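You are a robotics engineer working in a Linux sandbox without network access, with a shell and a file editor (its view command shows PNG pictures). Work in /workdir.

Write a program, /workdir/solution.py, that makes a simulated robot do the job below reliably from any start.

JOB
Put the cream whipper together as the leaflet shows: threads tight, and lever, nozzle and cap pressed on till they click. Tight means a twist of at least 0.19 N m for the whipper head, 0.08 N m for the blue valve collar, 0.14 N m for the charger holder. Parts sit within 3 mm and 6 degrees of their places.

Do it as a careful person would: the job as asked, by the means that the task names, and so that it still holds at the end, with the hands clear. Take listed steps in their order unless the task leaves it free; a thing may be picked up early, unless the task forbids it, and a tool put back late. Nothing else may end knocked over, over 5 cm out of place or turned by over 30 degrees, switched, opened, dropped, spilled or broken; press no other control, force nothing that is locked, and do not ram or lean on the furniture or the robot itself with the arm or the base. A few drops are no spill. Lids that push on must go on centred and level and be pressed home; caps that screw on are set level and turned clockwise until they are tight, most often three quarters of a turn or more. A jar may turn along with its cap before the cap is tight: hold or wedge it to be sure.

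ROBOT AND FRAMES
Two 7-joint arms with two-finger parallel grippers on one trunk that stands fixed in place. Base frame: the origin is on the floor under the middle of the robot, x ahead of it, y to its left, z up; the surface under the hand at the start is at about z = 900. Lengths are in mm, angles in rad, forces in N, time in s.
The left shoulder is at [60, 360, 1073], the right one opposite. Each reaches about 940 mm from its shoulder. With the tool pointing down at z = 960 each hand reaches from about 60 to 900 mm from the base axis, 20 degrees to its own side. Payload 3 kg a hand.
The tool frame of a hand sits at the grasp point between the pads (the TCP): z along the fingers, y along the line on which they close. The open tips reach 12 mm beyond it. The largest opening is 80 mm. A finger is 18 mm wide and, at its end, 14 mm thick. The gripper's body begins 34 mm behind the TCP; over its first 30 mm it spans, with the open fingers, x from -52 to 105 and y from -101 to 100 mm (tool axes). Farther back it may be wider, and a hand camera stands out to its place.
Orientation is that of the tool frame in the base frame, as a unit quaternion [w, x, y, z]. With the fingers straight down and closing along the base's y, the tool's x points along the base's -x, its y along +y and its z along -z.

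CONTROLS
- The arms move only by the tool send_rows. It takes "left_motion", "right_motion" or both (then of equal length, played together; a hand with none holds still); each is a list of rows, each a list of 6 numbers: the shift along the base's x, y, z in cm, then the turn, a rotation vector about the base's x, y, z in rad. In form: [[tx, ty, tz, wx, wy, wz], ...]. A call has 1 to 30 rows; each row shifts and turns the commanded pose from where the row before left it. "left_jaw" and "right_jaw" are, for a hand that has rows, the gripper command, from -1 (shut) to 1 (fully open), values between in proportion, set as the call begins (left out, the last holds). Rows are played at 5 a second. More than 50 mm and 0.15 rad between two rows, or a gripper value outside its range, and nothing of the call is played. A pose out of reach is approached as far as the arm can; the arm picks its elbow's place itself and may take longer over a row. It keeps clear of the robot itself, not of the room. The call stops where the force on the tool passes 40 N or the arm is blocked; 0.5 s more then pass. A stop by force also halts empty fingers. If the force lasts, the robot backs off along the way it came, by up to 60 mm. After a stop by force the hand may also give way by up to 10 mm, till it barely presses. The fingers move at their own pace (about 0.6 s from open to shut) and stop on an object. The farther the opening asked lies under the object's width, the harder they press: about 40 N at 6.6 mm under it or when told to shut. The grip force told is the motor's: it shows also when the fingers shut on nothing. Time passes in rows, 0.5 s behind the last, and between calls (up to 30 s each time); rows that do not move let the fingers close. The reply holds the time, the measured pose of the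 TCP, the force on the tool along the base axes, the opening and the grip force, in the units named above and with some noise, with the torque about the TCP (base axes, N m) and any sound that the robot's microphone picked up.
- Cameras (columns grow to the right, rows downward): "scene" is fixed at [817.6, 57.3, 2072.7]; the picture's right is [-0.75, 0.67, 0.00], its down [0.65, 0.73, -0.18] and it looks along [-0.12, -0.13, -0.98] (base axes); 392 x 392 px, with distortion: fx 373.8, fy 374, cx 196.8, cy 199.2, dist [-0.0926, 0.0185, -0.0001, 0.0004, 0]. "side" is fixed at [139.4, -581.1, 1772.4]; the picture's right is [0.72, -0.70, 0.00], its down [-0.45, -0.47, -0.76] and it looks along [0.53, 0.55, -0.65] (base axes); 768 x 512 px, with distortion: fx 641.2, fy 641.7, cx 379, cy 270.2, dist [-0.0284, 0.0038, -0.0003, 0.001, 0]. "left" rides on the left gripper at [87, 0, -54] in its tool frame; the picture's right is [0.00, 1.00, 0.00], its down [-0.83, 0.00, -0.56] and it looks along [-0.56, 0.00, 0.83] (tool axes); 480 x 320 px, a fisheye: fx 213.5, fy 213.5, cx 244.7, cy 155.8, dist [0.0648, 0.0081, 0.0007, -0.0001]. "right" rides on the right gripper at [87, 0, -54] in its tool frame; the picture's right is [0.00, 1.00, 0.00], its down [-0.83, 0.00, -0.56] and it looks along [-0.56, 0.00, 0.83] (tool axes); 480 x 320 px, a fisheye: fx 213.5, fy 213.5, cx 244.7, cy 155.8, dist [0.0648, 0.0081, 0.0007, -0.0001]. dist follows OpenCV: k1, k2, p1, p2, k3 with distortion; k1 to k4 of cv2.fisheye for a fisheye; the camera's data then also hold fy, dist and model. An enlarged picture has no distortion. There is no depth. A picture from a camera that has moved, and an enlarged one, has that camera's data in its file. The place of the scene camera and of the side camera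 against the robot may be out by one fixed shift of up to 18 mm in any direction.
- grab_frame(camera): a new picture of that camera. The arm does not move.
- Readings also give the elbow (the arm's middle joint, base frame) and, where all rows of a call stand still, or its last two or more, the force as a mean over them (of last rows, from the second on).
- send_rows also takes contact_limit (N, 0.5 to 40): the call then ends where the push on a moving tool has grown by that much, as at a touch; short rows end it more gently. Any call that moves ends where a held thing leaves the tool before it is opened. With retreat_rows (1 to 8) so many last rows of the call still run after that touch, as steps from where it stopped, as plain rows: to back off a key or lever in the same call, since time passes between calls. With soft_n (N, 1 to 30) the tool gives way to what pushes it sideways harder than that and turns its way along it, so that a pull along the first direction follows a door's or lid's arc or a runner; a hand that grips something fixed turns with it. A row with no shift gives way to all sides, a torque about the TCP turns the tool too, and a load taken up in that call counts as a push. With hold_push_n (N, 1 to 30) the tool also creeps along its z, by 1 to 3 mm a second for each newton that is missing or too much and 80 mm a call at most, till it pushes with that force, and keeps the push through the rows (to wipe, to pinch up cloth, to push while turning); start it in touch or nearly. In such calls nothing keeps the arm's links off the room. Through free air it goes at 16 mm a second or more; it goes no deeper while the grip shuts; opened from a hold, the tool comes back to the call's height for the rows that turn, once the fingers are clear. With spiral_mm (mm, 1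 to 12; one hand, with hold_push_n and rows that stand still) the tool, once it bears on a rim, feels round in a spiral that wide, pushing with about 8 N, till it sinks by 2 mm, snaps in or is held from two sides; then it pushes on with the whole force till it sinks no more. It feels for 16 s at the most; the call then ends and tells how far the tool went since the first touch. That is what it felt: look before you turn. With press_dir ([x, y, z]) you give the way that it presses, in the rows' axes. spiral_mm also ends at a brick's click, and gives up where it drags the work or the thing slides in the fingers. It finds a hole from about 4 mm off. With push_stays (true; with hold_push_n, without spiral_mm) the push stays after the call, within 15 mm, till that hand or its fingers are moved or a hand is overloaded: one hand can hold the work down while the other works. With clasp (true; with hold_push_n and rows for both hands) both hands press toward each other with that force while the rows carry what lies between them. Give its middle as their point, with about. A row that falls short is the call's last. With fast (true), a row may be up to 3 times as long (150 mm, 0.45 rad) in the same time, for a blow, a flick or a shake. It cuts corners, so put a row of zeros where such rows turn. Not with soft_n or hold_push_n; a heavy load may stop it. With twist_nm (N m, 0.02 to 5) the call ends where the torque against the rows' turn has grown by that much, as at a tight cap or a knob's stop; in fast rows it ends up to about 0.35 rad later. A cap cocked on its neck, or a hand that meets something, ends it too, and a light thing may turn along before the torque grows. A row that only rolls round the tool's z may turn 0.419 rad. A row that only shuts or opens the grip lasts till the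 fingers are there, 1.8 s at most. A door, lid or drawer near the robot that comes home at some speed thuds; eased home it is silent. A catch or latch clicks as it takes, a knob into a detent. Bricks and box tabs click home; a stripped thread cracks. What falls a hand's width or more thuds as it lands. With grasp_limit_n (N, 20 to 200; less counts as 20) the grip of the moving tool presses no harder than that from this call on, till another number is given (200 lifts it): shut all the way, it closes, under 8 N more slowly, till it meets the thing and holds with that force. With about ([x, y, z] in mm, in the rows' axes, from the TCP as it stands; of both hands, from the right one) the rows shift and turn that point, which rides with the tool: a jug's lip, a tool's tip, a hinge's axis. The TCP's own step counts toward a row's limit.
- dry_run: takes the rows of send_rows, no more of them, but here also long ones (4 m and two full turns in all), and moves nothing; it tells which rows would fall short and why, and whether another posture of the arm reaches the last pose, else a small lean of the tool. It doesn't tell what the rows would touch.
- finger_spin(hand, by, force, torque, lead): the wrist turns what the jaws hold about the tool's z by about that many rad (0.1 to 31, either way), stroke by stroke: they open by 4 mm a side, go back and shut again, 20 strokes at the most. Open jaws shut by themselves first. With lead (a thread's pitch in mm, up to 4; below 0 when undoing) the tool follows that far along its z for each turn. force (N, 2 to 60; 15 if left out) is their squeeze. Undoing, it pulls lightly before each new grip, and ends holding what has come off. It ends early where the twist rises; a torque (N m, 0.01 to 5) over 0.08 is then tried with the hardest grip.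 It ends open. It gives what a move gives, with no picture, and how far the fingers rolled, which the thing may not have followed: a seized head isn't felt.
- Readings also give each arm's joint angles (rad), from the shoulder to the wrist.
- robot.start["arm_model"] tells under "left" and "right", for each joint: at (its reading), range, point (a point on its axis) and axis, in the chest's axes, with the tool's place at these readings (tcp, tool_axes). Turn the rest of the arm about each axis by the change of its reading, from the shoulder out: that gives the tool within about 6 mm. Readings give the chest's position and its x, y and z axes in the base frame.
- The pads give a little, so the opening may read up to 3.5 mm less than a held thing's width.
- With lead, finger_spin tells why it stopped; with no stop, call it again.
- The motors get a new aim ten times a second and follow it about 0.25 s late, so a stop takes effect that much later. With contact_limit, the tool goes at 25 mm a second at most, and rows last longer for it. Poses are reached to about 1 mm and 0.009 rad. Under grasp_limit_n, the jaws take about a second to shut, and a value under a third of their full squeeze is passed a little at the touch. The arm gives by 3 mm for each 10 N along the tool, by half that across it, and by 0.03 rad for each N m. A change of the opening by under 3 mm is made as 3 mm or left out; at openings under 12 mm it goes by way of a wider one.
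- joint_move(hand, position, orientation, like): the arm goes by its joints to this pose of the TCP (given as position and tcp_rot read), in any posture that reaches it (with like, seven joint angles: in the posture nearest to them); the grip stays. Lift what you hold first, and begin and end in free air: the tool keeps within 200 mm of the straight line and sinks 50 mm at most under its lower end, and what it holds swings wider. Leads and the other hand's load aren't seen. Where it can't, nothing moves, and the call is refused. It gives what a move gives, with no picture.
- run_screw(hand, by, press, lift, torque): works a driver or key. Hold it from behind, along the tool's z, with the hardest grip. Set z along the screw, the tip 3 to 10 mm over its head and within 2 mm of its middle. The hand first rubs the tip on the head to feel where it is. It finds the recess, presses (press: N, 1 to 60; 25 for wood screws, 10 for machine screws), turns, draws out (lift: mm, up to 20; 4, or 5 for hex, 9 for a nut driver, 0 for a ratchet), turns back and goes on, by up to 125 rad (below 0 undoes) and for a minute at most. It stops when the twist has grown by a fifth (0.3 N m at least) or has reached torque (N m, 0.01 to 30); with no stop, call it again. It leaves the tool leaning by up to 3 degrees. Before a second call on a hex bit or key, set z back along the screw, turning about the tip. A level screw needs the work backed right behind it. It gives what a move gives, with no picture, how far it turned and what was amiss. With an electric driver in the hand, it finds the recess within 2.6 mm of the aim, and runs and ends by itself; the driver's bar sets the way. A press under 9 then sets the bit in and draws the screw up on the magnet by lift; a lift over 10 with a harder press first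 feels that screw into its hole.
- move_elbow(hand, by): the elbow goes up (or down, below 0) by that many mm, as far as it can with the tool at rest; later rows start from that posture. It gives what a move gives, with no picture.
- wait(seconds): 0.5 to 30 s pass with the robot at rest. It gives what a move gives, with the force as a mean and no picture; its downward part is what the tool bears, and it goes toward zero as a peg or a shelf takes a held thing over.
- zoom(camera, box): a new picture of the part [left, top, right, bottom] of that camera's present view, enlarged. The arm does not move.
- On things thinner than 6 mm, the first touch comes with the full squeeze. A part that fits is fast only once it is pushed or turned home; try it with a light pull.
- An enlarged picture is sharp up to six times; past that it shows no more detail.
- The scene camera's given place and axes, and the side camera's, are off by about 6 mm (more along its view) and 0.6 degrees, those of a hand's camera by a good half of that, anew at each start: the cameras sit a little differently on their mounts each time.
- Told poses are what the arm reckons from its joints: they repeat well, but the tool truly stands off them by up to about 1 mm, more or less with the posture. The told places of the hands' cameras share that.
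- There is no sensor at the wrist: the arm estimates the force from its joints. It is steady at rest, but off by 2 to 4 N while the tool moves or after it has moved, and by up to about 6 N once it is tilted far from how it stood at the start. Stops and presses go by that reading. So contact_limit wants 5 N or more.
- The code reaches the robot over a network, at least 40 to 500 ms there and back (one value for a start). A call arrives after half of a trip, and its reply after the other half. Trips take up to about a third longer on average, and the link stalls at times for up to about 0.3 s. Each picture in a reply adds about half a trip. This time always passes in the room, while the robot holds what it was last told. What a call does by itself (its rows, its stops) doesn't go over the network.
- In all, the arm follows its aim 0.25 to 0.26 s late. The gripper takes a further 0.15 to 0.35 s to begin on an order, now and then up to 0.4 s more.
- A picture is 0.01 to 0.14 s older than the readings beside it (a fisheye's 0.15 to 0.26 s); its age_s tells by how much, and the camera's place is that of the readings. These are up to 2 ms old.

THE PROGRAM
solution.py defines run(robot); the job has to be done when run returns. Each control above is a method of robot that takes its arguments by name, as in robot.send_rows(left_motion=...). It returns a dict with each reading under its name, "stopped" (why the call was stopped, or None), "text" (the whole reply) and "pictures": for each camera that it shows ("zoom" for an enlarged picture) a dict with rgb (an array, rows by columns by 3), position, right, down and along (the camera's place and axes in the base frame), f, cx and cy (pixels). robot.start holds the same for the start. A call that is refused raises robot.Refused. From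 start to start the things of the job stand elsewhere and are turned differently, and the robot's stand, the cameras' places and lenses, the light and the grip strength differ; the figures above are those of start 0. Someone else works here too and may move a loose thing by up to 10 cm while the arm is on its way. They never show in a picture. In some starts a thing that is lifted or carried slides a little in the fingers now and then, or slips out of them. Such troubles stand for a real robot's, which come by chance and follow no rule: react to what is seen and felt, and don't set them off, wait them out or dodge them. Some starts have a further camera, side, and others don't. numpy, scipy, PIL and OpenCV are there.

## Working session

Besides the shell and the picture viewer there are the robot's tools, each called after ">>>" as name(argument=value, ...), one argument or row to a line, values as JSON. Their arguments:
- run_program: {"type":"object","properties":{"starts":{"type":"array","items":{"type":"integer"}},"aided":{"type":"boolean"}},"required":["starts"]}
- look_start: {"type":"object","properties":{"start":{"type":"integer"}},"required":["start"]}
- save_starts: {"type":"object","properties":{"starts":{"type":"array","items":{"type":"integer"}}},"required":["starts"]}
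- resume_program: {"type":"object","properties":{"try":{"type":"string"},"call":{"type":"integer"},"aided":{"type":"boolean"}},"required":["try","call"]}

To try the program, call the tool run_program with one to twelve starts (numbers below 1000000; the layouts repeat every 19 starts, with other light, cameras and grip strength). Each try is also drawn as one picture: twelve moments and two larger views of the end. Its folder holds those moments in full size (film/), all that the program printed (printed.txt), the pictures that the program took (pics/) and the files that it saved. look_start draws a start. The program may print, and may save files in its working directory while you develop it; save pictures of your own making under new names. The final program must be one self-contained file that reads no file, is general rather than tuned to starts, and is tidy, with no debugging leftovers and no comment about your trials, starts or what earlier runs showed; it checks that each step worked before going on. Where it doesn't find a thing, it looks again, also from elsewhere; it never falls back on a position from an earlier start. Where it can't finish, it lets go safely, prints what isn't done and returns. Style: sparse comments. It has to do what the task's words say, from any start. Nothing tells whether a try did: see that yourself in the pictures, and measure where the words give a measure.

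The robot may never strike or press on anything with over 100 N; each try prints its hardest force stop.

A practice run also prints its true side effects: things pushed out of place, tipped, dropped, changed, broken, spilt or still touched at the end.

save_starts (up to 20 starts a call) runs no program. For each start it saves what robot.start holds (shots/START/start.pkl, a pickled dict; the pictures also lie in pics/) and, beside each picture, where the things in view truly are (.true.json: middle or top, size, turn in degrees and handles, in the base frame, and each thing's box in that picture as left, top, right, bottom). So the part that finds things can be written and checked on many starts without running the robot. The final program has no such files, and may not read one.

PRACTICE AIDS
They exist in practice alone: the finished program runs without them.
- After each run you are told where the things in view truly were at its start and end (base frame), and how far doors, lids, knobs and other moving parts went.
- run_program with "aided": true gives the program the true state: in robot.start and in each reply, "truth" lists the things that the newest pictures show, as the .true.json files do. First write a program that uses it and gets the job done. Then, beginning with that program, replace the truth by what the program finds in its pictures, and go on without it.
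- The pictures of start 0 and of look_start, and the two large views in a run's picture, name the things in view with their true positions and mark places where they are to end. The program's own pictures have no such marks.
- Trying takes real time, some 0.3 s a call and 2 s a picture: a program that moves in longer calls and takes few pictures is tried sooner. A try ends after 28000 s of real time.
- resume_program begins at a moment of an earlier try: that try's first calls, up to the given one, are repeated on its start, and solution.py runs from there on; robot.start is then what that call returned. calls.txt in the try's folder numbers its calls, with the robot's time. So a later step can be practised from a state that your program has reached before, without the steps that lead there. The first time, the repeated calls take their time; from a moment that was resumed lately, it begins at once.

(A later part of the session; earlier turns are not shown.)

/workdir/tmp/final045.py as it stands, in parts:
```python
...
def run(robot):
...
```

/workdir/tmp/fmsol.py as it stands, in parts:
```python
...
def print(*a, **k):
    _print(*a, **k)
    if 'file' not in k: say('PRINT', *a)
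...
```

>>> run_program(
  starts=[212,213,214,215,216,217,218,219,220,221,222,223],
)

```text
start 212: the program ran to its end; ended at 687 s after 355 calls; force stops 0; side effects: none; picture: runs/045_start212/film.png
truly, at the start (base frame, mm): whipper bottle middle [660.0, -60.0, 1033.0], turned -90.0 degrees; red gasket middle [600.0, 90.0, 969.0], turned -90.0 degrees; brass valve middle [600.0, 210.0, 977.0], turned -90.0 degrees; cream charger middle [745.0, -210.0, 997.0], turned -90.0 degrees; whipper head middle [730.0, 95.0, 982.0], turned -90.0 degrees; blue valve collar middle [730.0, 220.0, 983.0], turned -90.0 degrees; blue lever middle [601.0, -200.0, 972.0], turned -90.0 degrees; charger holder middle [745.0, -300.0, 1000.0], turned -90.0 degrees; white nozzle middle [615.0, -300.0, 986.0], turned -90.0 degrees; red nozzle cap middle [675.0, -380.0, 972.0], turned -90.0 degrees; kitchen scale tare button middle [664.0, 365.0, 919.0], slid to -0.0 (shut 0.0, open 2.0); pastry board middle [685.0, -60.0, 938.0], turned -90.0 degrees
truly, at the end (base frame, mm): whipper bottle middle [576.0, -31.0, 1033.0], turned -99.0 degrees; red gasket middle [575.0, -31.0, 1099.0], turned -104.0 degrees; brass valve middle [572.0, -46.0, 1125.0], turned -88.0 degrees; cream charger middle [580.0, -16.0, 1145.0], turned -60.0 degrees; whipper head middle [576.0, -31.0, 1106.0], turned 76.0 degrees; blue valve collar middle [572.0, -46.0, 1132.0], turned -89.0 degrees; blue lever middle [613.0, -40.0, 1121.0], turned 75.0 degrees; charger holder middle [579.0, -16.0, 1149.0], turned -90.0 degrees; white nozzle middle [572.0, -46.0, 1163.0], turned -15.0 degrees; red nozzle cap middle [572.0, -46.0, 1185.0], turned -30.0 degrees; kitchen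 scale tare button middle [664.0, 365.0, 919.0], slid to -0.0 (shut 0.0, open 2.0); silicone spatula middle [590.0, 620.0, 906.0], turned -90.0 degrees
truly, parts that move: kitchen scale tare button slides from 0 (shut) to 2 (open) mm: -0 at the start, -0 to -0 on the way, -0 at the end; dial turns from 0 (shut) to 355 (open) degrees: 0 at the start, 0 to 0 on the way, 0 at the end
gasket: in place (-0.4 mm)
head: tight at 0.89 N m (+0.2 mm)
valve: in place (+0.0 mm)
collar: tight at 0.40 N m (-0.5 mm)
lever: clicked on (-0.5 mm)
charger: in place (+0.4 mm)
holder: tight at 0.35 N m (-0.1 mm)
nozzle: clicked on (+0.4 mm)
cap: clicked on (-0.1 mm)
The whipper is assembled.

start 213: the program ran to its end; ended at 737 s after 383 calls; force stops 0; side effects: none; picture: runs/045_start213/film.png
truly, at the start (base frame, mm): whipper bottle middle [710.0, -160.0, 1033.0], turned -90.0 degrees; red gasket middle [650.0, -10.0, 969.0], turned -90.0 degrees; brass valve middle [650.0, 110.0, 977.0], turned -90.0 degrees; cream charger middle [795.0, -310.0, 997.0], turned -90.0 degrees; whipper head middle [780.0, -5.0, 982.0], turned -90.0 degrees; blue valve collar middle [780.0, 120.0, 983.0], turned -90.0 degrees; blue lever middle [651.0, -300.0, 972.0], turned -90.0 degrees; charger holder middle [795.0, -400.0, 1000.0], turned -90.0 degrees; white nozzle middle [665.0, -400.0, 986.0], turned -90.0 degrees; red nozzle cap middle [725.0, -480.0, 972.0], turned -90.0 degrees
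truly, at the end (base frame, mm): whipper bottle middle [627.0, -77.0, 1033.0], turned -151.0 degrees; red gasket middle [627.0, -77.0, 1099.0], turned -159.0 degrees; brass valve middle [626.0, -93.0, 1125.0], turned 26.0 degrees; cream charger middle [629.0, -62.0, 1145.0], turned -140.0 degrees; whipper head middle [627.0, -77.0, 1106.0], turned 86.0 degrees; blue valve collar middle [626.0, -92.0, 1132.0], turned -94.0 degrees; blue lever middle [665.0, -80.0, 1121.0], turned 86.0 degrees; charger holder middle [628.0, -62.0, 1149.0], turned -95.0 degrees; white nozzle middle [626.0, -92.0, 1163.0], turned -5.0 degrees; red nozzle cap middle [626.0, -92.0, 1185.0], turned -20.0 degrees; silicone spatula middle [640.0, 520.0, 906.0], turned -90.0 degrees
truly, parts that move: kitchen scale tare button slides from 0 (shut) to 2 (open) mm: -0 at the start, -0 to -0 on the way, -0 at the end; dial turns from 0 (shut) to 355 (open) degrees: 0 at the start, 0 to 0 on the way, 0 at the end
gasket: in place (+0.9 mm)
head: tight at 0.57 N m (+1.5 mm)
valve: in place (+1.2 mm)
collar: tight at 0.22 N m (+0.8 mm)
lever: clicked on (-0.7 mm)
charger: in place (+0.4 mm)
holder: tight at 0.26 N m (-0.1 mm)
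nozzle: clicked on (-0.0 mm)
cap: clicked on (+0.2 mm)
The whipper is assembled.

start 214: the program ran to its end; ended at 806 s after 393 calls; force stops 0; side effects: none; picture: runs/045_start214/film.png
truly, at the start (base frame, mm): whipper bottle middle [710.0, -160.0, 1033.0], turned -90.0 degrees; red gasket middle [650.0, -10.0, 969.0], turned -90.0 degrees; brass valve middle [650.0, 110.0, 977.0], turned -90.0 degrees; cream charger middle [795.0, -310.0, 997.0], turned -90.0 degrees; whipper head middle [780.0, -5.0, 982.0], turned -90.0 degrees; blue valve collar middle [780.0, 120.0, 983.0], turned -90.0 degrees; blue lever middle [651.0, -300.0, 972.0], turned -90.0 degrees; charger holder middle [795.0, -400.0, 1000.0], turned -90.0 degrees; white nozzle middle [665.0, -400.0, 986.0], turned -90.0 degrees; red nozzle cap middle [725.0, -480.0, 972.0], turned -90.0 degrees; kitchen scale tare button middle [714.0, 265.0, 919.0], slid to -0.0 (shut 0.0, open 2.0)
truly, at the end (base frame, mm): whipper bottle middle [628.0, -73.0, 1033.0], turned -142.0 degrees; red gasket middle [628.0, -73.0, 1099.0], turned -144.0 degrees; brass valve middle [628.0, -89.0, 1125.0], turned 45.0 degrees; cream charger middle [627.0, -58.0, 1145.0], turned -46.0 degrees; whipper head middle [628.0, -73.0, 1106.0], turned 90.0 degrees; blue valve collar middle [628.0, -89.0, 1132.0], turned -90.0 degrees; blue lever middle [666.0, -74.0, 1121.0], turned 89.0 degrees; charger holder middle [628.0, -58.0, 1149.0], turned -91.0 degrees; white nozzle middle [627.0, -89.0, 1163.0], turned -1.0 degrees; red nozzle cap middle [627.0, -89.0, 1185.0], turned -16.0 degrees; silicone spatula middle [640.0, 520.0, 906.0], turned -90.0 degrees
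truly, parts that move: kitchen scale tare button slides from 0 (shut) to 2 (open) mm: -0 at the start, -0 to -0 on the way, -0 at the end; dial turns from 0 (shut) to 355 (open) degrees: 0 at the start, 0 to 0 on the way, 0 at the end
gasket: in place (+0.4 mm)
head: tight at 0.79 N m (+0.8 mm)
valve: in place (+0.6 mm)
collar: tight at 0.40 N m (-0.1 mm)
lever: clicked on (-0.5 mm)
charger: in place (+0.4 mm)
holder: tight at 0.32 N m (-0.2 mm)
nozzle: clicked on (+0.2 mm)
cap: clicked on (+0.2 mm)
The whipper is assembled.

start 215: the program ran to its end; ended at 743 s after 349 calls; force stops 0; side effects: none; picture: runs/045_start215/film.png
truly, at the start (base frame, mm): whipper bottle middle [660.0, -60.0, 1033.0], turned -90.0 degrees; red gasket middle [600.0, 90.0, 969.0], turned -90.0 degrees; brass valve middle [600.0, 210.0, 977.0], turned -90.0 degrees; cream charger middle [745.0, -210.0, 997.0], turned -90.0 degrees; whipper head middle [730.0, 95.0, 982.0], turned -90.0 degrees; blue valve collar middle [730.0, 220.0, 983.0], turned -90.0 degrees; blue lever middle [601.0, -200.0, 972.0], turned -90.0 degrees; charger holder middle [745.0, -300.0, 1000.0], turned -90.0 degrees; white nozzle middle [615.0, -300.0, 986.0], turned -90.0 degrees; red nozzle cap middle [675.0, -380.0, 972.0], turned -90.0 degrees; kitchen scale tare button middle [664.0, 365.0, 919.0], slid to -0.0 (shut 0.0, open 2.0); dial middle [890.0, 250.0, 948.0], turned to 0.0 degrees (shut 0.0, open 355.0); pastry board middle [685.0, -60.0, 938.0], turned -90.0 degrees; kitchen scale middle [750.0, 420.0, 909.0], turned -90.0 degrees; kitchen timer middle [890.0, 250.0, 917.0], turned -90.0 degrees
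truly, at the end (base frame, mm): whipper bottle middle [583.0, -18.0, 1033.0], turned -99.0 degrees; red gasket middle [583.0, -18.0, 1099.0], turned -98.0 degrees; brass valve middle [581.0, -33.0, 1125.0], turned -83.0 degrees; cream charger middle [585.0, -3.0, 1145.0], turned -38.0 degrees; whipper head middle [583.0, -18.0, 1106.0], turned 82.0 degrees; blue valve collar middle [581.0, -33.0, 1132.0], turned -83.0 degrees; blue lever middle [621.0, -23.0, 1121.0], turned 82.0 degrees; charger holder middle [585.0, -3.0, 1149.0], turned -98.0 degrees; white nozzle middle [581.0, -33.0, 1163.0], turned -8.0 degrees; red nozzle cap middle [581.0, -33.0, 1185.0], turned -24.0 degrees; kitchen scale tare button middle [664.0, 365.0, 919.0], slid to -0.0 (shut 0.0, open 2.0); silicone spatula middle [590.0, 620.0, 906.0], turned -90.0 degrees
truly, parts that move: kitchen scale tare button slides from 0 (shut) to 2 (open) mm: -0 at the start, -0 to -0 on the way, -0 at the end; dial turns from 0 (shut) to 355 (open) degrees: 0 at the start, 0 to 0 on the way, 0 at the end
gasket: in place (+0.3 mm)
head: tight at 0.68 N m (+0.7 mm)
valve: in place (+0.5 mm)
collar: tight at 0.27 N m (+0.1 mm)
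lever: clicked on (-0.7 mm)
charger: in place (+0.3 mm)
holder: tight at 0.32 N m (-0.0 mm)
nozzle: clicked on (+0.4 mm)
cap: clicked on (+0.1 mm)
The whipper is assembled.

start 216: the program ran to its end; ended at 764 s after 358 calls; force stops 0; side effects: none; picture: runs/045_start216/film.png
truly, at the start (base frame, mm): whipper bottle middle [660.0, -60.0, 1033.0], turned -90.0 degrees; red gasket middle [600.0, 90.0, 969.0], turned -90.0 degrees; brass valve middle [600.0, 210.0, 977.0], turned -90.0 degrees; cream charger middle [745.0, -210.0, 997.0], turned -90.0 degrees; whipper head middle [730.0, 95.0, 982.0], turned -90.0 degrees; blue valve collar middle [730.0, 220.0, 983.0], turned -90.0 degrees; blue lever middle [601.0, -200.0, 972.0], turned -90.0 degrees; charger holder middle [745.0, -300.0, 1000.0], turned -90.0 degrees; white nozzle middle [615.0, -300.0, 986.0], turned -90.0 degrees; red nozzle cap middle [675.0, -380.0, 972.0], turned -90.0 degrees; pastry board middle [685.0, -60.0, 938.0], turned -90.0 degrees; kitchen scale tare button middle [664.0, 365.0, 919.0], slid to -0.0 (shut 0.0, open 2.0); dial middle [890.0, 250.0, 948.0], turned to 0.0 degrees (shut 0.0, open 355.0); kitchen timer middle [890.0, 250.0, 917.0], turned -90.0 degrees
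truly, at the end (base frame, mm): whipper bottle middle [576.0, -45.0, 1033.0], turned -99.0 degrees; red gasket middle [576.0, -45.0, 1099.0], turned -99.0 degrees; brass valve middle [574.0, -61.0, 1125.0], turned -98.0 degrees; cream charger middle [578.0, -30.0, 1145.0], turned -80.0 degrees; whipper head middle [576.0, -45.0, 1106.0], turned 83.0 degrees; blue valve collar middle [574.0, -60.0, 1132.0], turned -121.0 degrees; blue lever middle [614.0, -50.0, 1121.0], turned 82.0 degrees; charger holder middle [578.0, -30.0, 1149.0], turned -98.0 degrees; white nozzle middle [574.0, -60.0, 1163.0], turned -8.0 degrees; red nozzle cap middle [574.0, -60.0, 1185.0], turned -22.0 degrees; kitchen scale tare button middle [664.0, 365.0, 919.0], slid to -0.0 (shut 0.0, open 2.0); silicone spatula middle [590.0, 620.0, 906.0], turned -90.0 degrees
truly, parts that move: kitchen scale tare button slides from 0 (shut) to 2 (open) mm: -0 at the start, -0 to -0 on the way, -0 at the end; dial turns from 0 (shut) to 355 (open) degrees: 0 at the start, 0 to 0 on the way, 0 at the end
gasket: in place (+0.7 mm)
head: tight at 0.78 N m (+1.1 mm)
valve: in place (+1.1 mm)
collar: tight at 0.25 N m (+0.3 mm)
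lever: clicked on (-0.1 mm)
charger: in place (+0.8 mm)
holder: tight at 0.36 N m (+0.3 mm)
nozzle: clicked on (+1.3 mm)
cap: clicked on (+0.5 mm)
The whipper is assembled.

start 217: the program ran to its end; ended at 732 s after 368 calls; force stops 0; side effects: none; picture: runs/045_start217/film.png
truly, at the start (base frame, mm): whipper bottle middle [660.0, -160.0, 1033.0], turned -90.0 degrees; red gasket middle [600.0, -10.0, 969.0], turned -90.0 degrees; brass valve middle [600.0, 110.0, 977.0], turned -90.0 degrees; cream charger middle [745.0, -310.0, 997.0], turned -90.0 degrees; whipper head middle [730.0, -5.0, 982.0], turned -90.0 degrees; blue valve collar middle [730.0, 120.0, 983.0], turned -90.0 degrees; blue lever middle [601.0, -300.0, 972.0], turned -90.0 degrees; charger holder middle [745.0, -400.0, 1000.0], turned -90.0 degrees; white nozzle middle [615.0, -400.0, 986.0], turned -90.0 degrees; red nozzle cap middle [675.0, -480.0, 972.0], turned -90.0 degrees; pastry board middle [685.0, -160.0, 938.0], turned -90.0 degrees
truly, at the end (base frame, mm): whipper bottle middle [576.0, -88.0, 1033.0], turned -101.0 degrees; red gasket middle [575.0, -89.0, 1099.0], turned -101.0 degrees; brass valve middle [572.0, -104.0, 1125.0], turned -88.0 degrees; cream charger middle [579.0, -74.0, 1145.0], turned -58.0 degrees; whipper head middle [576.0, -88.0, 1106.0], turned 77.0 degrees; blue valve collar middle [572.0, -104.0, 1132.0], turned -88.0 degrees; blue lever middle [613.0, -97.0, 1121.0], turned 77.0 degrees; charger holder middle [579.0, -74.0, 1149.0], turned -89.0 degrees; white nozzle middle [572.0, -104.0, 1163.0], turned -14.0 degrees; red nozzle cap middle [572.0, -104.0, 1185.0], turned -29.0 degrees; silicone spatula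 middle [590.0, 520.0, 906.0], turned -90.0 degrees; kitchen scale tare button middle [664.0, 265.0, 919.0], slid to -0.0 (shut 0.0, open 2.0)
truly, parts that move: kitchen scale tare button slides from 0 (shut) to 2 (open) mm: -0 at the start, -0 to -0 on the way, -0 at the end; dial turns from 0 (shut) to 355 (open) degrees: 0 at the start, 0 to 0 on the way, 0 at the end
gasket: in place (-0.2 mm)
head: tight at 0.77 N m (+0.2 mm)
valve: in place (-0.3 mm)
collar: tight at 0.40 N m (-0.8 mm)
lever: clicked on (-0.8 mm)
charger: in place (+0.4 mm)
holder: tight at 0.36 N m (-0.0 mm)
nozzle: clicked on (+0.4 mm)
cap: clicked on (-0.0 mm)
The whipper is assembled.

start 218: the program ran to its end; ended at 752 s after 363 calls; force stops 0; side effects: none; picture: runs/045_start218/film.png
truly, at the start (base frame, mm): whipper bottle middle [660.0, -60.0, 1033.0], turned -90.0 degrees; red gasket middle [600.0, 90.0, 969.0], turned -90.0 degrees; brass valve middle [600.0, 210.0, 977.0], turned -90.0 degrees; cream charger middle [745.0, -210.0, 997.0], turned -90.0 degrees; whipper head middle [730.0, 95.0, 982.0], turned -90.0 degrees; blue valve collar middle [730.0, 220.0, 983.0], turned -90.0 degrees; blue lever middle [601.0, -200.0, 972.0], turned -90.0 degrees; charger holder middle [745.0, -300.0, 1000.0], turned -90.0 degrees; white nozzle middle [615.0, -300.0, 986.0], turned -90.0 degrees; red nozzle cap middle [675.0, -380.0, 972.0], turned -90.0 degrees
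truly, at the end (base frame, mm): whipper bottle middle [575.0, -34.0, 1033.0], turned -99.0 degrees; red gasket middle [575.0, -34.0, 1099.0], turned -100.0 degrees; brass valve middle [573.0, -49.0, 1125.0], turned -98.0 degrees; cream charger middle [577.0, -19.0, 1145.0], turned -54.0 degrees; whipper head middle [575.0, -34.0, 1106.0], turned 82.0 degrees; blue valve collar middle [573.0, -49.0, 1132.0], turned -83.0 degrees; blue lever middle [613.0, -39.0, 1121.0], turned 82.0 degrees; charger holder middle [577.0, -19.0, 1149.0], turned -98.0 degrees; white nozzle middle [573.0, -49.0, 1163.0], turned -9.0 degrees; red nozzle cap middle [573.0, -49.0, 1185.0], turned -24.0 degrees; silicone spatula middle [590.0, 620.0, 906.0], turned -90.0 degrees
truly, parts that move: dial turns from 0 (shut) to 355 (open) degrees: 0 at the start, 0 to 0 on the way, 0 at the end; kitchen scale tare button slides from 0 (shut) to 2 (open) mm: -0 at the start, -0 to -0 on the way, -0 at the end
gasket: in place (+0.8 mm)
head: tight at 0.73 N m (+1.4 mm)
valve: in place (+1.0 mm)
collar: tight at 0.29 N m (+0.3 mm)
lever: clicked on (-0.6 mm)
charger: in place (+0.4 mm)
holder: tight at 0.61 N m (-0.1 mm)
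nozzle: clicked on (-0.0 mm)
cap: clicked on (+0.1 mm)
The whipper is assembled.

start 219: the program ran to its end; ended at 764 s after 390 calls; force stops 0; side effects: none; picture: runs/045_start219/film.png
truly, at the start (base frame, mm): whipper bottle middle [710.0, -10.0, 1033.0], turned -90.0 degrees; red gasket middle [650.0, 140.0, 969.0], turned -90.0 degrees; brass valve middle [650.0, 260.0, 977.0], turned -90.0 degrees; cream charger middle [795.0, -160.0, 997.0], turned -90.0 degrees; whipper head middle [780.0, 145.0, 982.0], turned -90.0 degrees; blue valve collar middle [780.0, 270.0, 983.0], turned -90.0 degrees; blue lever middle [651.0, -150.0, 972.0], turned -90.0 degrees; charger holder middle [795.0, -250.0, 1000.0], turned -90.0 degrees; white nozzle middle [665.0, -250.0, 986.0], turned -90.0 degrees; red nozzle cap middle [725.0, -330.0, 972.0], turned -90.0 degrees
truly, at the end (base frame, mm): whipper bottle middle [627.0, -71.0, 1033.0], turned -100.0 degrees; red gasket middle [627.0, -71.0, 1099.0], turned -100.0 degrees; brass valve middle [625.0, -86.0, 1125.0], turned -84.0 degrees; cream charger middle [630.0, -55.0, 1145.0], turned -54.0 degrees; whipper head middle [627.0, -71.0, 1106.0], turned 81.0 degrees; blue valve collar middle [625.0, -86.0, 1132.0], turned -83.0 degrees; blue lever middle [665.0, -76.0, 1121.0], turned 82.0 degrees; charger holder middle [629.0, -56.0, 1149.0], turned -84.0 degrees; white nozzle middle [625.0, -86.0, 1163.0], turned -9.0 degrees; red nozzle cap middle [625.0, -86.0, 1185.0], turned -24.0 degrees; kitchen scale tare button middle [714.0, 415.0, 919.0], slid to -0.0 (shut 0.0, open 2.0)
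truly, parts that move: kitchen scale tare button slides from 0 (shut) to 2 (open) mm: -0 at the start, -0 to -0 on the way, -0 at the end; dial turns from 0 (shut) to 355 (open) degrees: 0 at the start, 0 to 0 on the way, 0 at the end
gasket: in place (+0.2 mm)
head: tight at 0.75 N m (+0.5 mm)
valve: in place (+0.3 mm)
collar: tight at 0.21 N m (-0.0 mm)
lever: it is no longer where it was seen
lever: clicked on (-1.5 mm)
charger: in place (-0.6 mm)
holder: tight at 0.24 N m (-1.3 mm)
nozzle: clicked on (-1.1 mm)
cap: clicked on (-1.2 mm)
The whipper is assembled.

start 220: the program ran to its end; ended at 705 s after 348 calls; force stops 0; side effects: none; picture: runs/045_start220/film.png
truly, at the start (base frame, mm): whipper bottle middle [660.0, -60.0, 1033.0], turned -90.0 degrees; red gasket middle [600.0, 90.0, 969.0], turned -90.0 degrees; brass valve middle [600.0, 210.0, 977.0], turned -90.0 degrees; cream charger middle [745.0, -210.0, 997.0], turned -90.0 degrees; whipper head middle [730.0, 95.0, 982.0], turned -90.0 degrees; blue valve collar middle [730.0, 220.0, 983.0], turned -90.0 degrees; blue lever middle [601.0, -200.0, 972.0], turned -90.0 degrees; charger holder middle [745.0, -300.0, 1000.0], turned -90.0 degrees; white nozzle middle [615.0, -300.0, 986.0], turned -90.0 degrees; red nozzle cap middle [675.0, -380.0, 972.0], turned -90.0 degrees; pastry board middle [685.0, -60.0, 938.0], turned -90.0 degrees
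truly, at the end (base frame, mm): whipper bottle middle [579.0, -18.0, 1033.0], turned -99.0 degrees; red gasket middle [579.0, -18.0, 1099.0], turned -88.0 degrees; brass valve middle [577.0, -33.0, 1125.0], turned -96.0 degrees; cream charger middle [581.0, -3.0, 1145.0], turned -53.0 degrees; whipper head middle [579.0, -18.0, 1106.0], turned 83.0 degrees; blue valve collar middle [577.0, -33.0, 1132.0], turned -70.0 degrees; blue lever middle [617.0, -23.0, 1121.0], turned 82.0 degrees; charger holder middle [581.0, -3.0, 1149.0], turned -98.0 degrees; white nozzle middle [577.0, -33.0, 1163.0], turned -8.0 degrees; red nozzle cap middle [577.0, -33.0, 1185.0], turned -23.0 degrees; kitchen scale tare button middle [664.0, 365.0, 919.0], slid to -0.0 (shut 0.0, open 2.0); silicone spatula middle [590.0, 620.0, 906.0], turned -90.0 degrees
truly, parts that move: kitchen scale tare button slides from 0 (shut) to 2 (open) mm: -0 at the start, -0 to -0 on the way, -0 at the end; dial turns from 0 (shut) to 355 (open) degrees: 0 at the start, 0 to 0 on the way, 0 at the end
gasket: in place (+0.2 mm)
head: tight at 0.44 N m (+0.7 mm)
valve: in place (+0.4 mm)
collar: tight at 0.42 N m (-0.2 mm)
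lever: clicked on (-0.4 mm)
charger: in place (+0.6 mm)
holder: tight at 0.30 N m (+0.1 mm)
nozzle: clicked on (+0.2 mm)
cap: clicked on (+0.2 mm)
The whipper is assembled.

start 221: the program ran to its end; ended at 730 s after 385 calls; force stops 0; side effects: none; picture: runs/045_start221/film.png
truly, at the start (base frame, mm): whipper bottle middle [660.0, -10.0, 1033.0], turned -90.0 degrees; red gasket middle [600.0, 140.0, 969.0], turned -90.0 degrees; brass valve middle [600.0, 260.0, 977.0], turned -90.0 degrees; cream charger middle [745.0, -160.0, 997.0], turned -90.0 degrees; whipper head middle [730.0, 145.0, 982.0], turned -90.0 degrees; blue valve collar middle [730.0, 270.0, 983.0], turned -90.0 degrees; blue lever middle [601.0, -150.0, 972.0], turned -90.0 degrees; charger holder middle [745.0, -250.0, 1000.0], turned -90.0 degrees; white nozzle middle [615.0, -250.0, 986.0], turned -90.0 degrees; red nozzle cap middle [675.0, -330.0, 972.0], turned -90.0 degrees; pastry board middle [685.0, -10.0, 938.0], turned -90.0 degrees
truly, at the end (base frame, mm): whipper bottle middle [579.0, 7.0, 1033.0], turned -99.0 degrees; red gasket middle [579.0, 7.0, 1099.0], turned -117.0 degrees; brass valve middle [575.0, -8.0, 1125.0], turned -89.0 degrees; cream charger middle [583.0, 21.0, 1145.0], turned -59.0 degrees; whipper head middle [579.0, 7.0, 1106.0], turned 76.0 degrees; blue valve collar middle [575.0, -8.0, 1132.0], turned -89.0 degrees; blue lever middle [616.0, -3.0, 1121.0], turned 76.0 degrees; charger holder middle [583.0, 21.0, 1149.0], turned -89.0 degrees; white nozzle middle [575.0, -8.0, 1163.0], turned -15.0 degrees; red nozzle cap middle [575.0, -8.0, 1185.0], turned -44.0 degrees; kitchen scale tare button middle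 [664.0, 415.0, 919.0], slid to -0.0 (shut 0.0, open 2.0)
truly, parts that move: kitchen scale tare button slides from 0 (shut) to 2 (open) mm: -0 at the start, -0 to -0 on the way, -0 at the end; dial turns from 0 (shut) to 355 (open) degrees: 0 at the start, 0 to 0 on the way, 0 at the end
gasket: the gasket is not in the fingers
gasket: in place (+0.1 mm)
head: tight at 0.80 N m (+0.5 mm)
valve: in place (+0.5 mm)
collar: tight at 0.28 N m (-0.2 mm)
lever: clicked on (-0.8 mm)
charger: in place (+0.1 mm)
holder: tight at 0.25 N m (-0.5 mm)
nozzle: clicked on (-0.3 mm)
cap: clicked on (-0.2 mm)
The whipper is assembled.

start 222: the program ran to its end; ended at 802 s after 394 calls; force stops 0; side effects: none; picture: runs/045_start222/film.png
truly, at the start (base frame, mm): whipper bottle middle [710.0, -160.0, 1033.0], turned -90.0 degrees; red gasket middle [650.0, -10.0, 969.0], turned -90.0 degrees; brass valve middle [650.0, 110.0, 977.0], turned -90.0 degrees; cream charger middle [795.0, -310.0, 997.0], turned -90.0 degrees; whipper head middle [780.0, -5.0, 982.0], turned -90.0 degrees; blue valve collar middle [780.0, 120.0, 983.0], turned -90.0 degrees; blue lever middle [651.0, -300.0, 972.0], turned -90.0 degrees; charger holder middle [795.0, -400.0, 1000.0], turned -90.0 degrees; white nozzle middle [665.0, -400.0, 986.0], turned -90.0 degrees; red nozzle cap middle [725.0, -480.0, 972.0], turned -90.0 degrees; kitchen scale tare button middle [714.0, 265.0, 919.0], slid to -0.0 (shut 0.0, open 2.0)
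truly, at the end (base frame, mm): whipper bottle middle [631.0, -88.0, 1033.0], turned -152.0 degrees; red gasket middle [631.0, -87.0, 1099.0], turned -152.0 degrees; brass valve middle [630.0, -103.0, 1125.0], turned 43.0 degrees; cream charger middle [632.0, -72.0, 1145.0], turned -93.0 degrees; whipper head middle [631.0, -88.0, 1106.0], turned 88.0 degrees; blue valve collar middle [630.0, -103.0, 1132.0], turned -92.0 degrees; blue lever middle [669.0, -89.0, 1121.0], turned 87.0 degrees; charger holder middle [632.0, -73.0, 1149.0], turned -93.0 degrees; white nozzle middle [630.0, -103.0, 1163.0], turned -4.0 degrees; red nozzle cap middle [630.0, -103.0, 1185.0], turned -18.0 degrees; silicone spatula middle [640.0, 520.0, 906.0], turned -90.0 degrees
truly, parts that move: kitchen scale tare button slides from 0 (shut) to 2 (open) mm: -0 at the start, -0 to -0 on the way, -0 at the end; dial turns from 0 (shut) to 355 (open) degrees: 0 at the start, 0 to 0 on the way, 0 at the end
gasket: in place (+0.3 mm)
head: tight at 0.65 N m (+0.8 mm)
valve: in place (+0.6 mm)
collar: tight at 0.22 N m (-0.0 mm)
lever: clicked on (-0.5 mm)
charger: in place (+0.6 mm)
holder: tight at 0.37 N m (-0.1 mm)
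nozzle: clicked on (+0.1 mm)
cap: clicked on (-0.0 mm)
The whipper is assembled.

start 223: the program ran to its end; ended at 815 s after 395 calls; force stops 0; side effects: none; picture: runs/045_start223/film.png
truly, at the start (base frame, mm): whipper bottle middle [710.0, -160.0, 1033.0], turned -90.0 degrees; red gasket middle [650.0, -10.0, 969.0], turned -90.0 degrees; brass valve middle [650.0, 110.0, 977.0], turned -90.0 degrees; cream charger middle [795.0, -310.0, 997.0], turned -90.0 degrees; whipper head middle [780.0, -5.0, 982.0], turned -90.0 degrees; blue valve collar middle [780.0, 120.0, 983.0], turned -90.0 degrees; blue lever middle [651.0, -300.0, 972.0], turned -90.0 degrees; charger holder middle [795.0, -400.0, 1000.0], turned -90.0 degrees; white nozzle middle [665.0, -400.0, 986.0], turned -90.0 degrees; red nozzle cap middle [725.0, -480.0, 972.0], turned -90.0 degrees; pastry board middle [735.0, -160.0, 938.0], turned -90.0 degrees
truly, at the end (base frame, mm): whipper bottle middle [621.0, -58.0, 1033.0], turned -100.0 degrees; red gasket middle [620.0, -58.0, 1099.0], turned -96.0 degrees; brass valve middle [624.0, -73.0, 1125.0], turned 9.0 degrees; cream charger middle [617.0, -44.0, 1145.0], turned -126.0 degrees; whipper head middle [621.0, -58.0, 1106.0], turned 100.0 degrees; blue valve collar middle [623.0, -74.0, 1132.0], turned -95.0 degrees; blue lever middle [658.0, -51.0, 1121.0], turned 100.0 degrees; charger holder middle [618.0, -44.0, 1149.0], turned -95.0 degrees; white nozzle middle [623.0, -74.0, 1163.0], turned 10.0 degrees; red nozzle cap middle [623.0, -74.0, 1185.0], turned -155.0 degrees; silicone spatula middle [640.0, 520.0, 906.0], turned -90.0 degrees
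truly, parts that move: kitchen scale tare button slides from 0 (shut) to 2 (open) mm: -0 at the start, -0 to -0 on the way, -0 at the end; dial turns from 0 (shut) to 355 (open) degrees: 0 at the start, 0 to 0 on the way, 0 at the end
gasket: in place (+0.1 mm)
head: tight at 0.69 N m (+0.4 mm)
valve: in place (+0.1 mm)
collar: tight at 0.18 N m (-0.1 mm)
lever: the lever is not in the fingers
lever: clicked on (-0.2 mm)
charger: in place (+0.8 mm)
holder: tight at 0.27 N m (+0.3 mm)
nozzle: clicked on (+0.5 mm)
cap: clicked on (+0.6 mm)
The whipper is assembled.
```

```bash
cd /workdir; ls runs/045_start221 | head; for s in 219 221 223; do echo == $s; cat runs/045_start$s/printed.txt | head -14 | cut -c1-160; done; head -3 runs/045_start221/calls.txt | cut -c1-300; grep -ilE "thud|crack" runs/045_start*/*.txt; grep -iE "thud|crack|left the tool" runs/045_start*/calls.txt | cut -c1-260
```

```text
calls.txt
film
film.png
pics
printed.txt
solution.py
== 219
gasket: in place (+0.2 mm)
head: tight at 0.75 N m (+0.5 mm)
valve: in place (+0.3 mm)
collar: tight at 0.21 N m (-0.0 mm)
lever: it is no longer where it was seen
lever: clicked on (-1.5 mm)
charger: in place (-0.6 mm)
holder: tight at 0.24 N m (-1.3 mm)
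nozzle: clicked on (-1.1 mm)
cap: clicked on (-1.2 mm)
The whipper is assembled.
== 221
gasket: the gasket is not in the fingers
gasket: in place (+0.1 mm)
head: tight at 0.80 N m (+0.5 mm)
valve: in place (+0.5 mm)
collar: tight at 0.28 N m (-0.2 mm)
lever: clicked on (-0.8 mm)
charger: in place (+0.1 mm)
holder: tight at 0.25 N m (-0.5 mm)
nozzle: clicked on (-0.3 mm)
cap: clicked on (-0.2 mm)
The whipper is assembled.
== 223
gasket: in place (+0.1 mm)
head: tight at 0.69 N m (+0.4 mm)
valve: in place (+0.1 mm)
collar: tight at 0.18 N m (-0.1 mm)
lever: the lever is not in the fingers
lever: clicked on (-0.2 mm)
charger: in place (+0.8 mm)
holder: tight at 0.27 N m (+0.3 mm)
nozzle: clicked on (+0.5 mm)
cap: clicked on (+0.6 mm)
The whipper is assembled.
1 2.0 s send_rows
2 2.1 s zoom
3 2.2 s zoom
```

View /workdir/runs/045_start223/film.png

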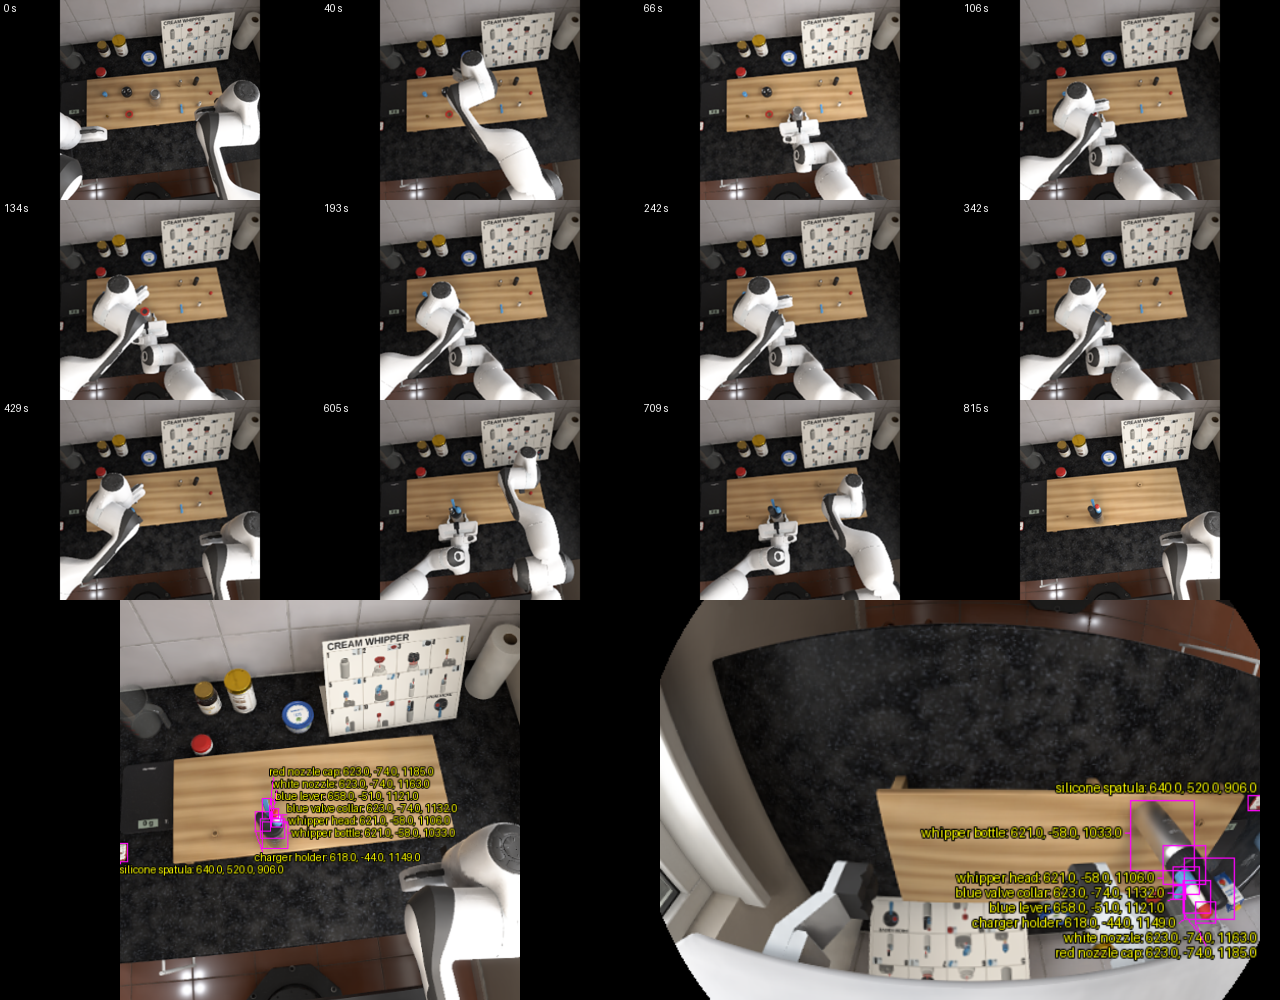

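```bash
cd /workdir; ls runs/045_start221/pics | head -5; ls runs/045_start221/pics | wc -l; for s in 219 221 223; do echo == $s; grep zoom runs/045_start$s/calls.txt | awk '{printf "%s:%d ", $1, $2}'; echo; done; cat mont.py
```

```text
000_left.json
000_left.png
000_right.json
000_right.png
000_scene.json
176
== 219
2:2 3:2 4:3 5:3 6:5 7:6 10:12 11:12 12:13 13:13 14:14 15:14 17:17 18:17 21:26 23:30 27:43 34:59 36:63 38:68 45:78 46:80 56:98 58:103 60:104 62:109 64:113 71:125 72:127 113:203 115:207 117:216 124:228 125:229 135:246 137:251 142:258 144:262 146:267 153:279 154:280 183:346 185:350 192:367 194:371 198:385 205:399 207:404 209:409 213:414 214:414 219:426 221:430 223:435 235:457 236:458 252:485 254:490 259:498 261:503 263:508 270:520 271:521 281:541 283:545 288:553 290:558 292:562 299:574 300:576 329:648 331:653 333:660 340:672 341:673 357:700 359:705 361:711 368:723 369:724 383:747 385:751 
== 221
2:2 3:2 4:2 5:2 6:4 7:4 8:4 11:9 12:10 13:11 14:11 15:13 16:13 17:13 18:13 20:16 21:16 22:17 25:24 27:29 31:42 38:56 40:60 42:64 50:75 51:75 56:84 58:88 60:94 67:104 68:105 78:123 80:127 82:128 84:133 86:138 93:150 94:151 135:225 137:229 139:238 146:249 147:251 157:268 159:272 164:281 166:285 168:291 175:302 176:304 205:366 207:370 214:387 216:391 220:405 227:419 229:424 231:428 239:443 240:445 256:471 258:475 260:481 267:492 268:494 278:513 280:517 285:525 287:529 289:535 296:546 297:547 326:620 328:624 330:631 337:643 338:644 355:671 357:675 359:681 366:693 367:694 378:713 380:717 
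== 223
2:2 3:3 4:3 5:4 6:4 7:5 8:8 9:8 10:9 11:9 14:16 15:16 16:18 17:18 18:21 19:22 20:22 22:25 23:26 24:28 27:36 29:40 33:55 40:70 42:75 44:79 55:98 56:100 66:119 68:124 70:126 72:130 77:139 79:143 81:148 92:166 93:168 134:249 136:253 138:261 145:275 146:277 156:296 158:300 163:309 165:314 167:318 174:330 175:332 204:402 206:407 213:424 215:429 219:443 223:453 225:458 227:463 235:475 236:475 238:483 246:500 247:502 263:531 265:536 267:542 274:555 275:557 285:577 287:582 292:590 294:595 296:600 303:613 304:615 333:690 335:695 337:701 344:715 345:716 362:747 364:751 366:758 373:771 374:773 388:797 390:801 
import sys,cv2,numpy as np
# usage: mont.py cols width [rot] files...
a=sys.argv[1:]; cols=int(a[0]); w=int(a[1]); a=a[2:]
rot=a[0]=='rot'
if rot: a=a[1:]
ims=[]
for f in a:
    im=cv2.imread(f)
    if rot: im=im[::-1,::-1].copy()
    h=int(round(w*2/3))
    s=min(w/im.shape[1],h/im.shape[0]); im=cv2.resize(im,None,fx=s,fy=s,interpolation=cv2.INTER_AREA if s<1 else cv2.INTER_CUBIC)
    o=np.zeros((h,w,3),np.uint8); o[:min(h,im.shape[0]),:min(w,im.shape[1])]=im[:h,:w]
    cv2.putText(o,f.split('/')[-1][:-4],(3,14),0,0.45,(0,255,0),1); ims.append(o)
while len(ims)%cols: ims.append(ims[0]*0)
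cv2.imwrite('/workdir/tmp/m.png',np.vstack([np.hstack(ims[i:i+cols]) for i in range(0,len(ims),cols)]))
```

```bash
cd /workdir; python - <<'E'
import glob,subprocess
fs=[]
for s,calls in ((219,(207,209,213,214)),(221,(42,50,51,60)),(223,(227,235,236,238))):
    z=[int(l.split()[0]) for l in open(f'runs/045_start{s}/calls.txt') if 'zoom' in l]
    p=sorted(f for f in glob.glob(f'runs/045_start{s}/pics/*.png') if not f.split('/')[-1].startswith('000'))
    print(len(z),len(p))
    fs+=[p[z.index(c)] for c in calls]
subprocess.run(['python','mont.py','4','330',*fs])
E
sed -n 52,68p runs/045_start221/calls.txt | tr '\n' ';'; echo; sed -n 227,250p runs/045_start223/calls.txt | tr '\n' ';'
```

```text
82 82
84 84
86 86
52 79.0 s send_rows;53 80.1 s send_rows;54 81.2 s send_rows;55 84.4 s send_rows;56 84.5 s zoom;57 88.7 s send_rows;58 88.7 s zoom;59 94.4 s send_rows;60 94.4 s zoom;61 95.5 s send_rows;62 97.3 s send_rows;63 98.6 s send_rows;64 99.8 s send_rows;65 101.1 s send_rows;66 104.5 s send_rows;67 104.6 s zoom;68 105.6 s zoom;
227 463.9 s zoom;228 465.3 s send_rows;229 467.2 s send_rows;230 468.5 s send_rows;231 469.9 s send_rows;232 471.2 s send_rows;233 472.7 s send_rows;234 475.2 s send_rows;235 475.5 s zoom;236 475.9 s zoom;237 483.7 s send_rows;238 483.9 s zoom;239 485.2 s send_rows;240 487.1 s send_rows;241 488.5 s send_rows;242 489.8 s send_rows;243 491.3 s send_rows;244 498.1 s send_rows;245 500.4 s send_rows;246 500.6 s zoom;247 502.2 s zoom;248 505.9 s send_rows;249 508.9 s send_rows;250 510.0 s send_rows;
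```

View /workdir/tmp/m.png

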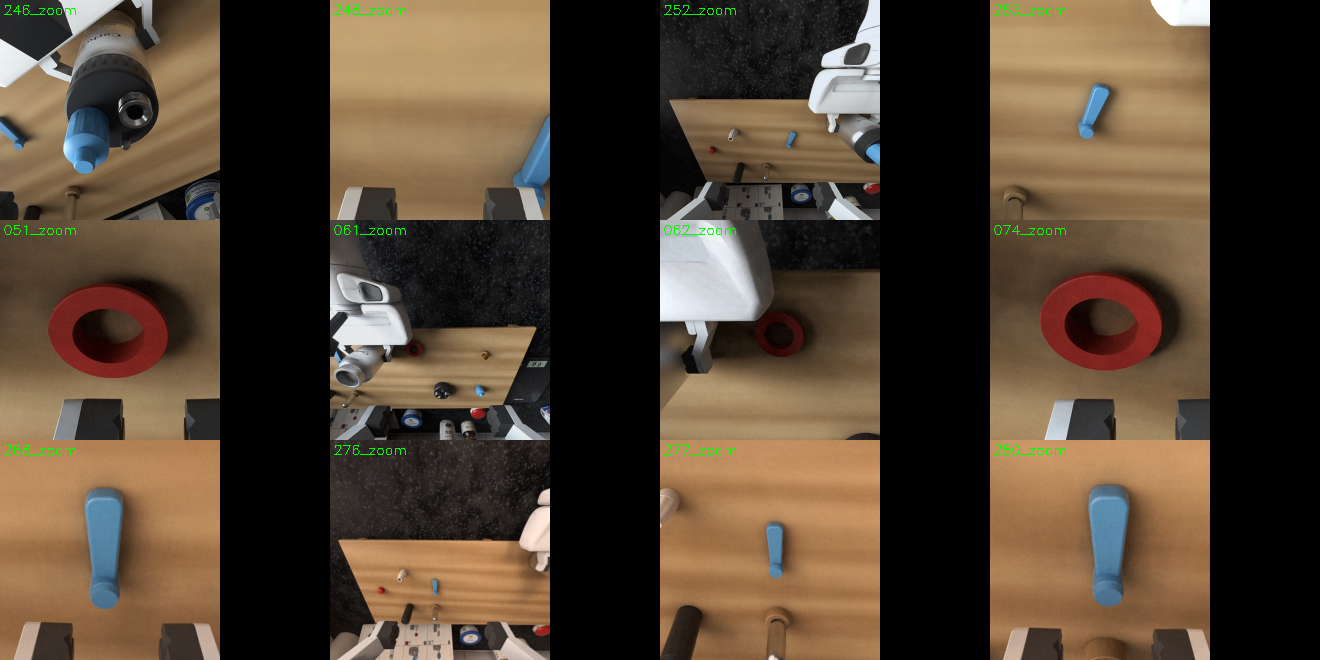

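```bash
cd /workdir; md5sum solution.py
```

```text
b7b6053e06b776676660071bf6dab4df  solution.py
```

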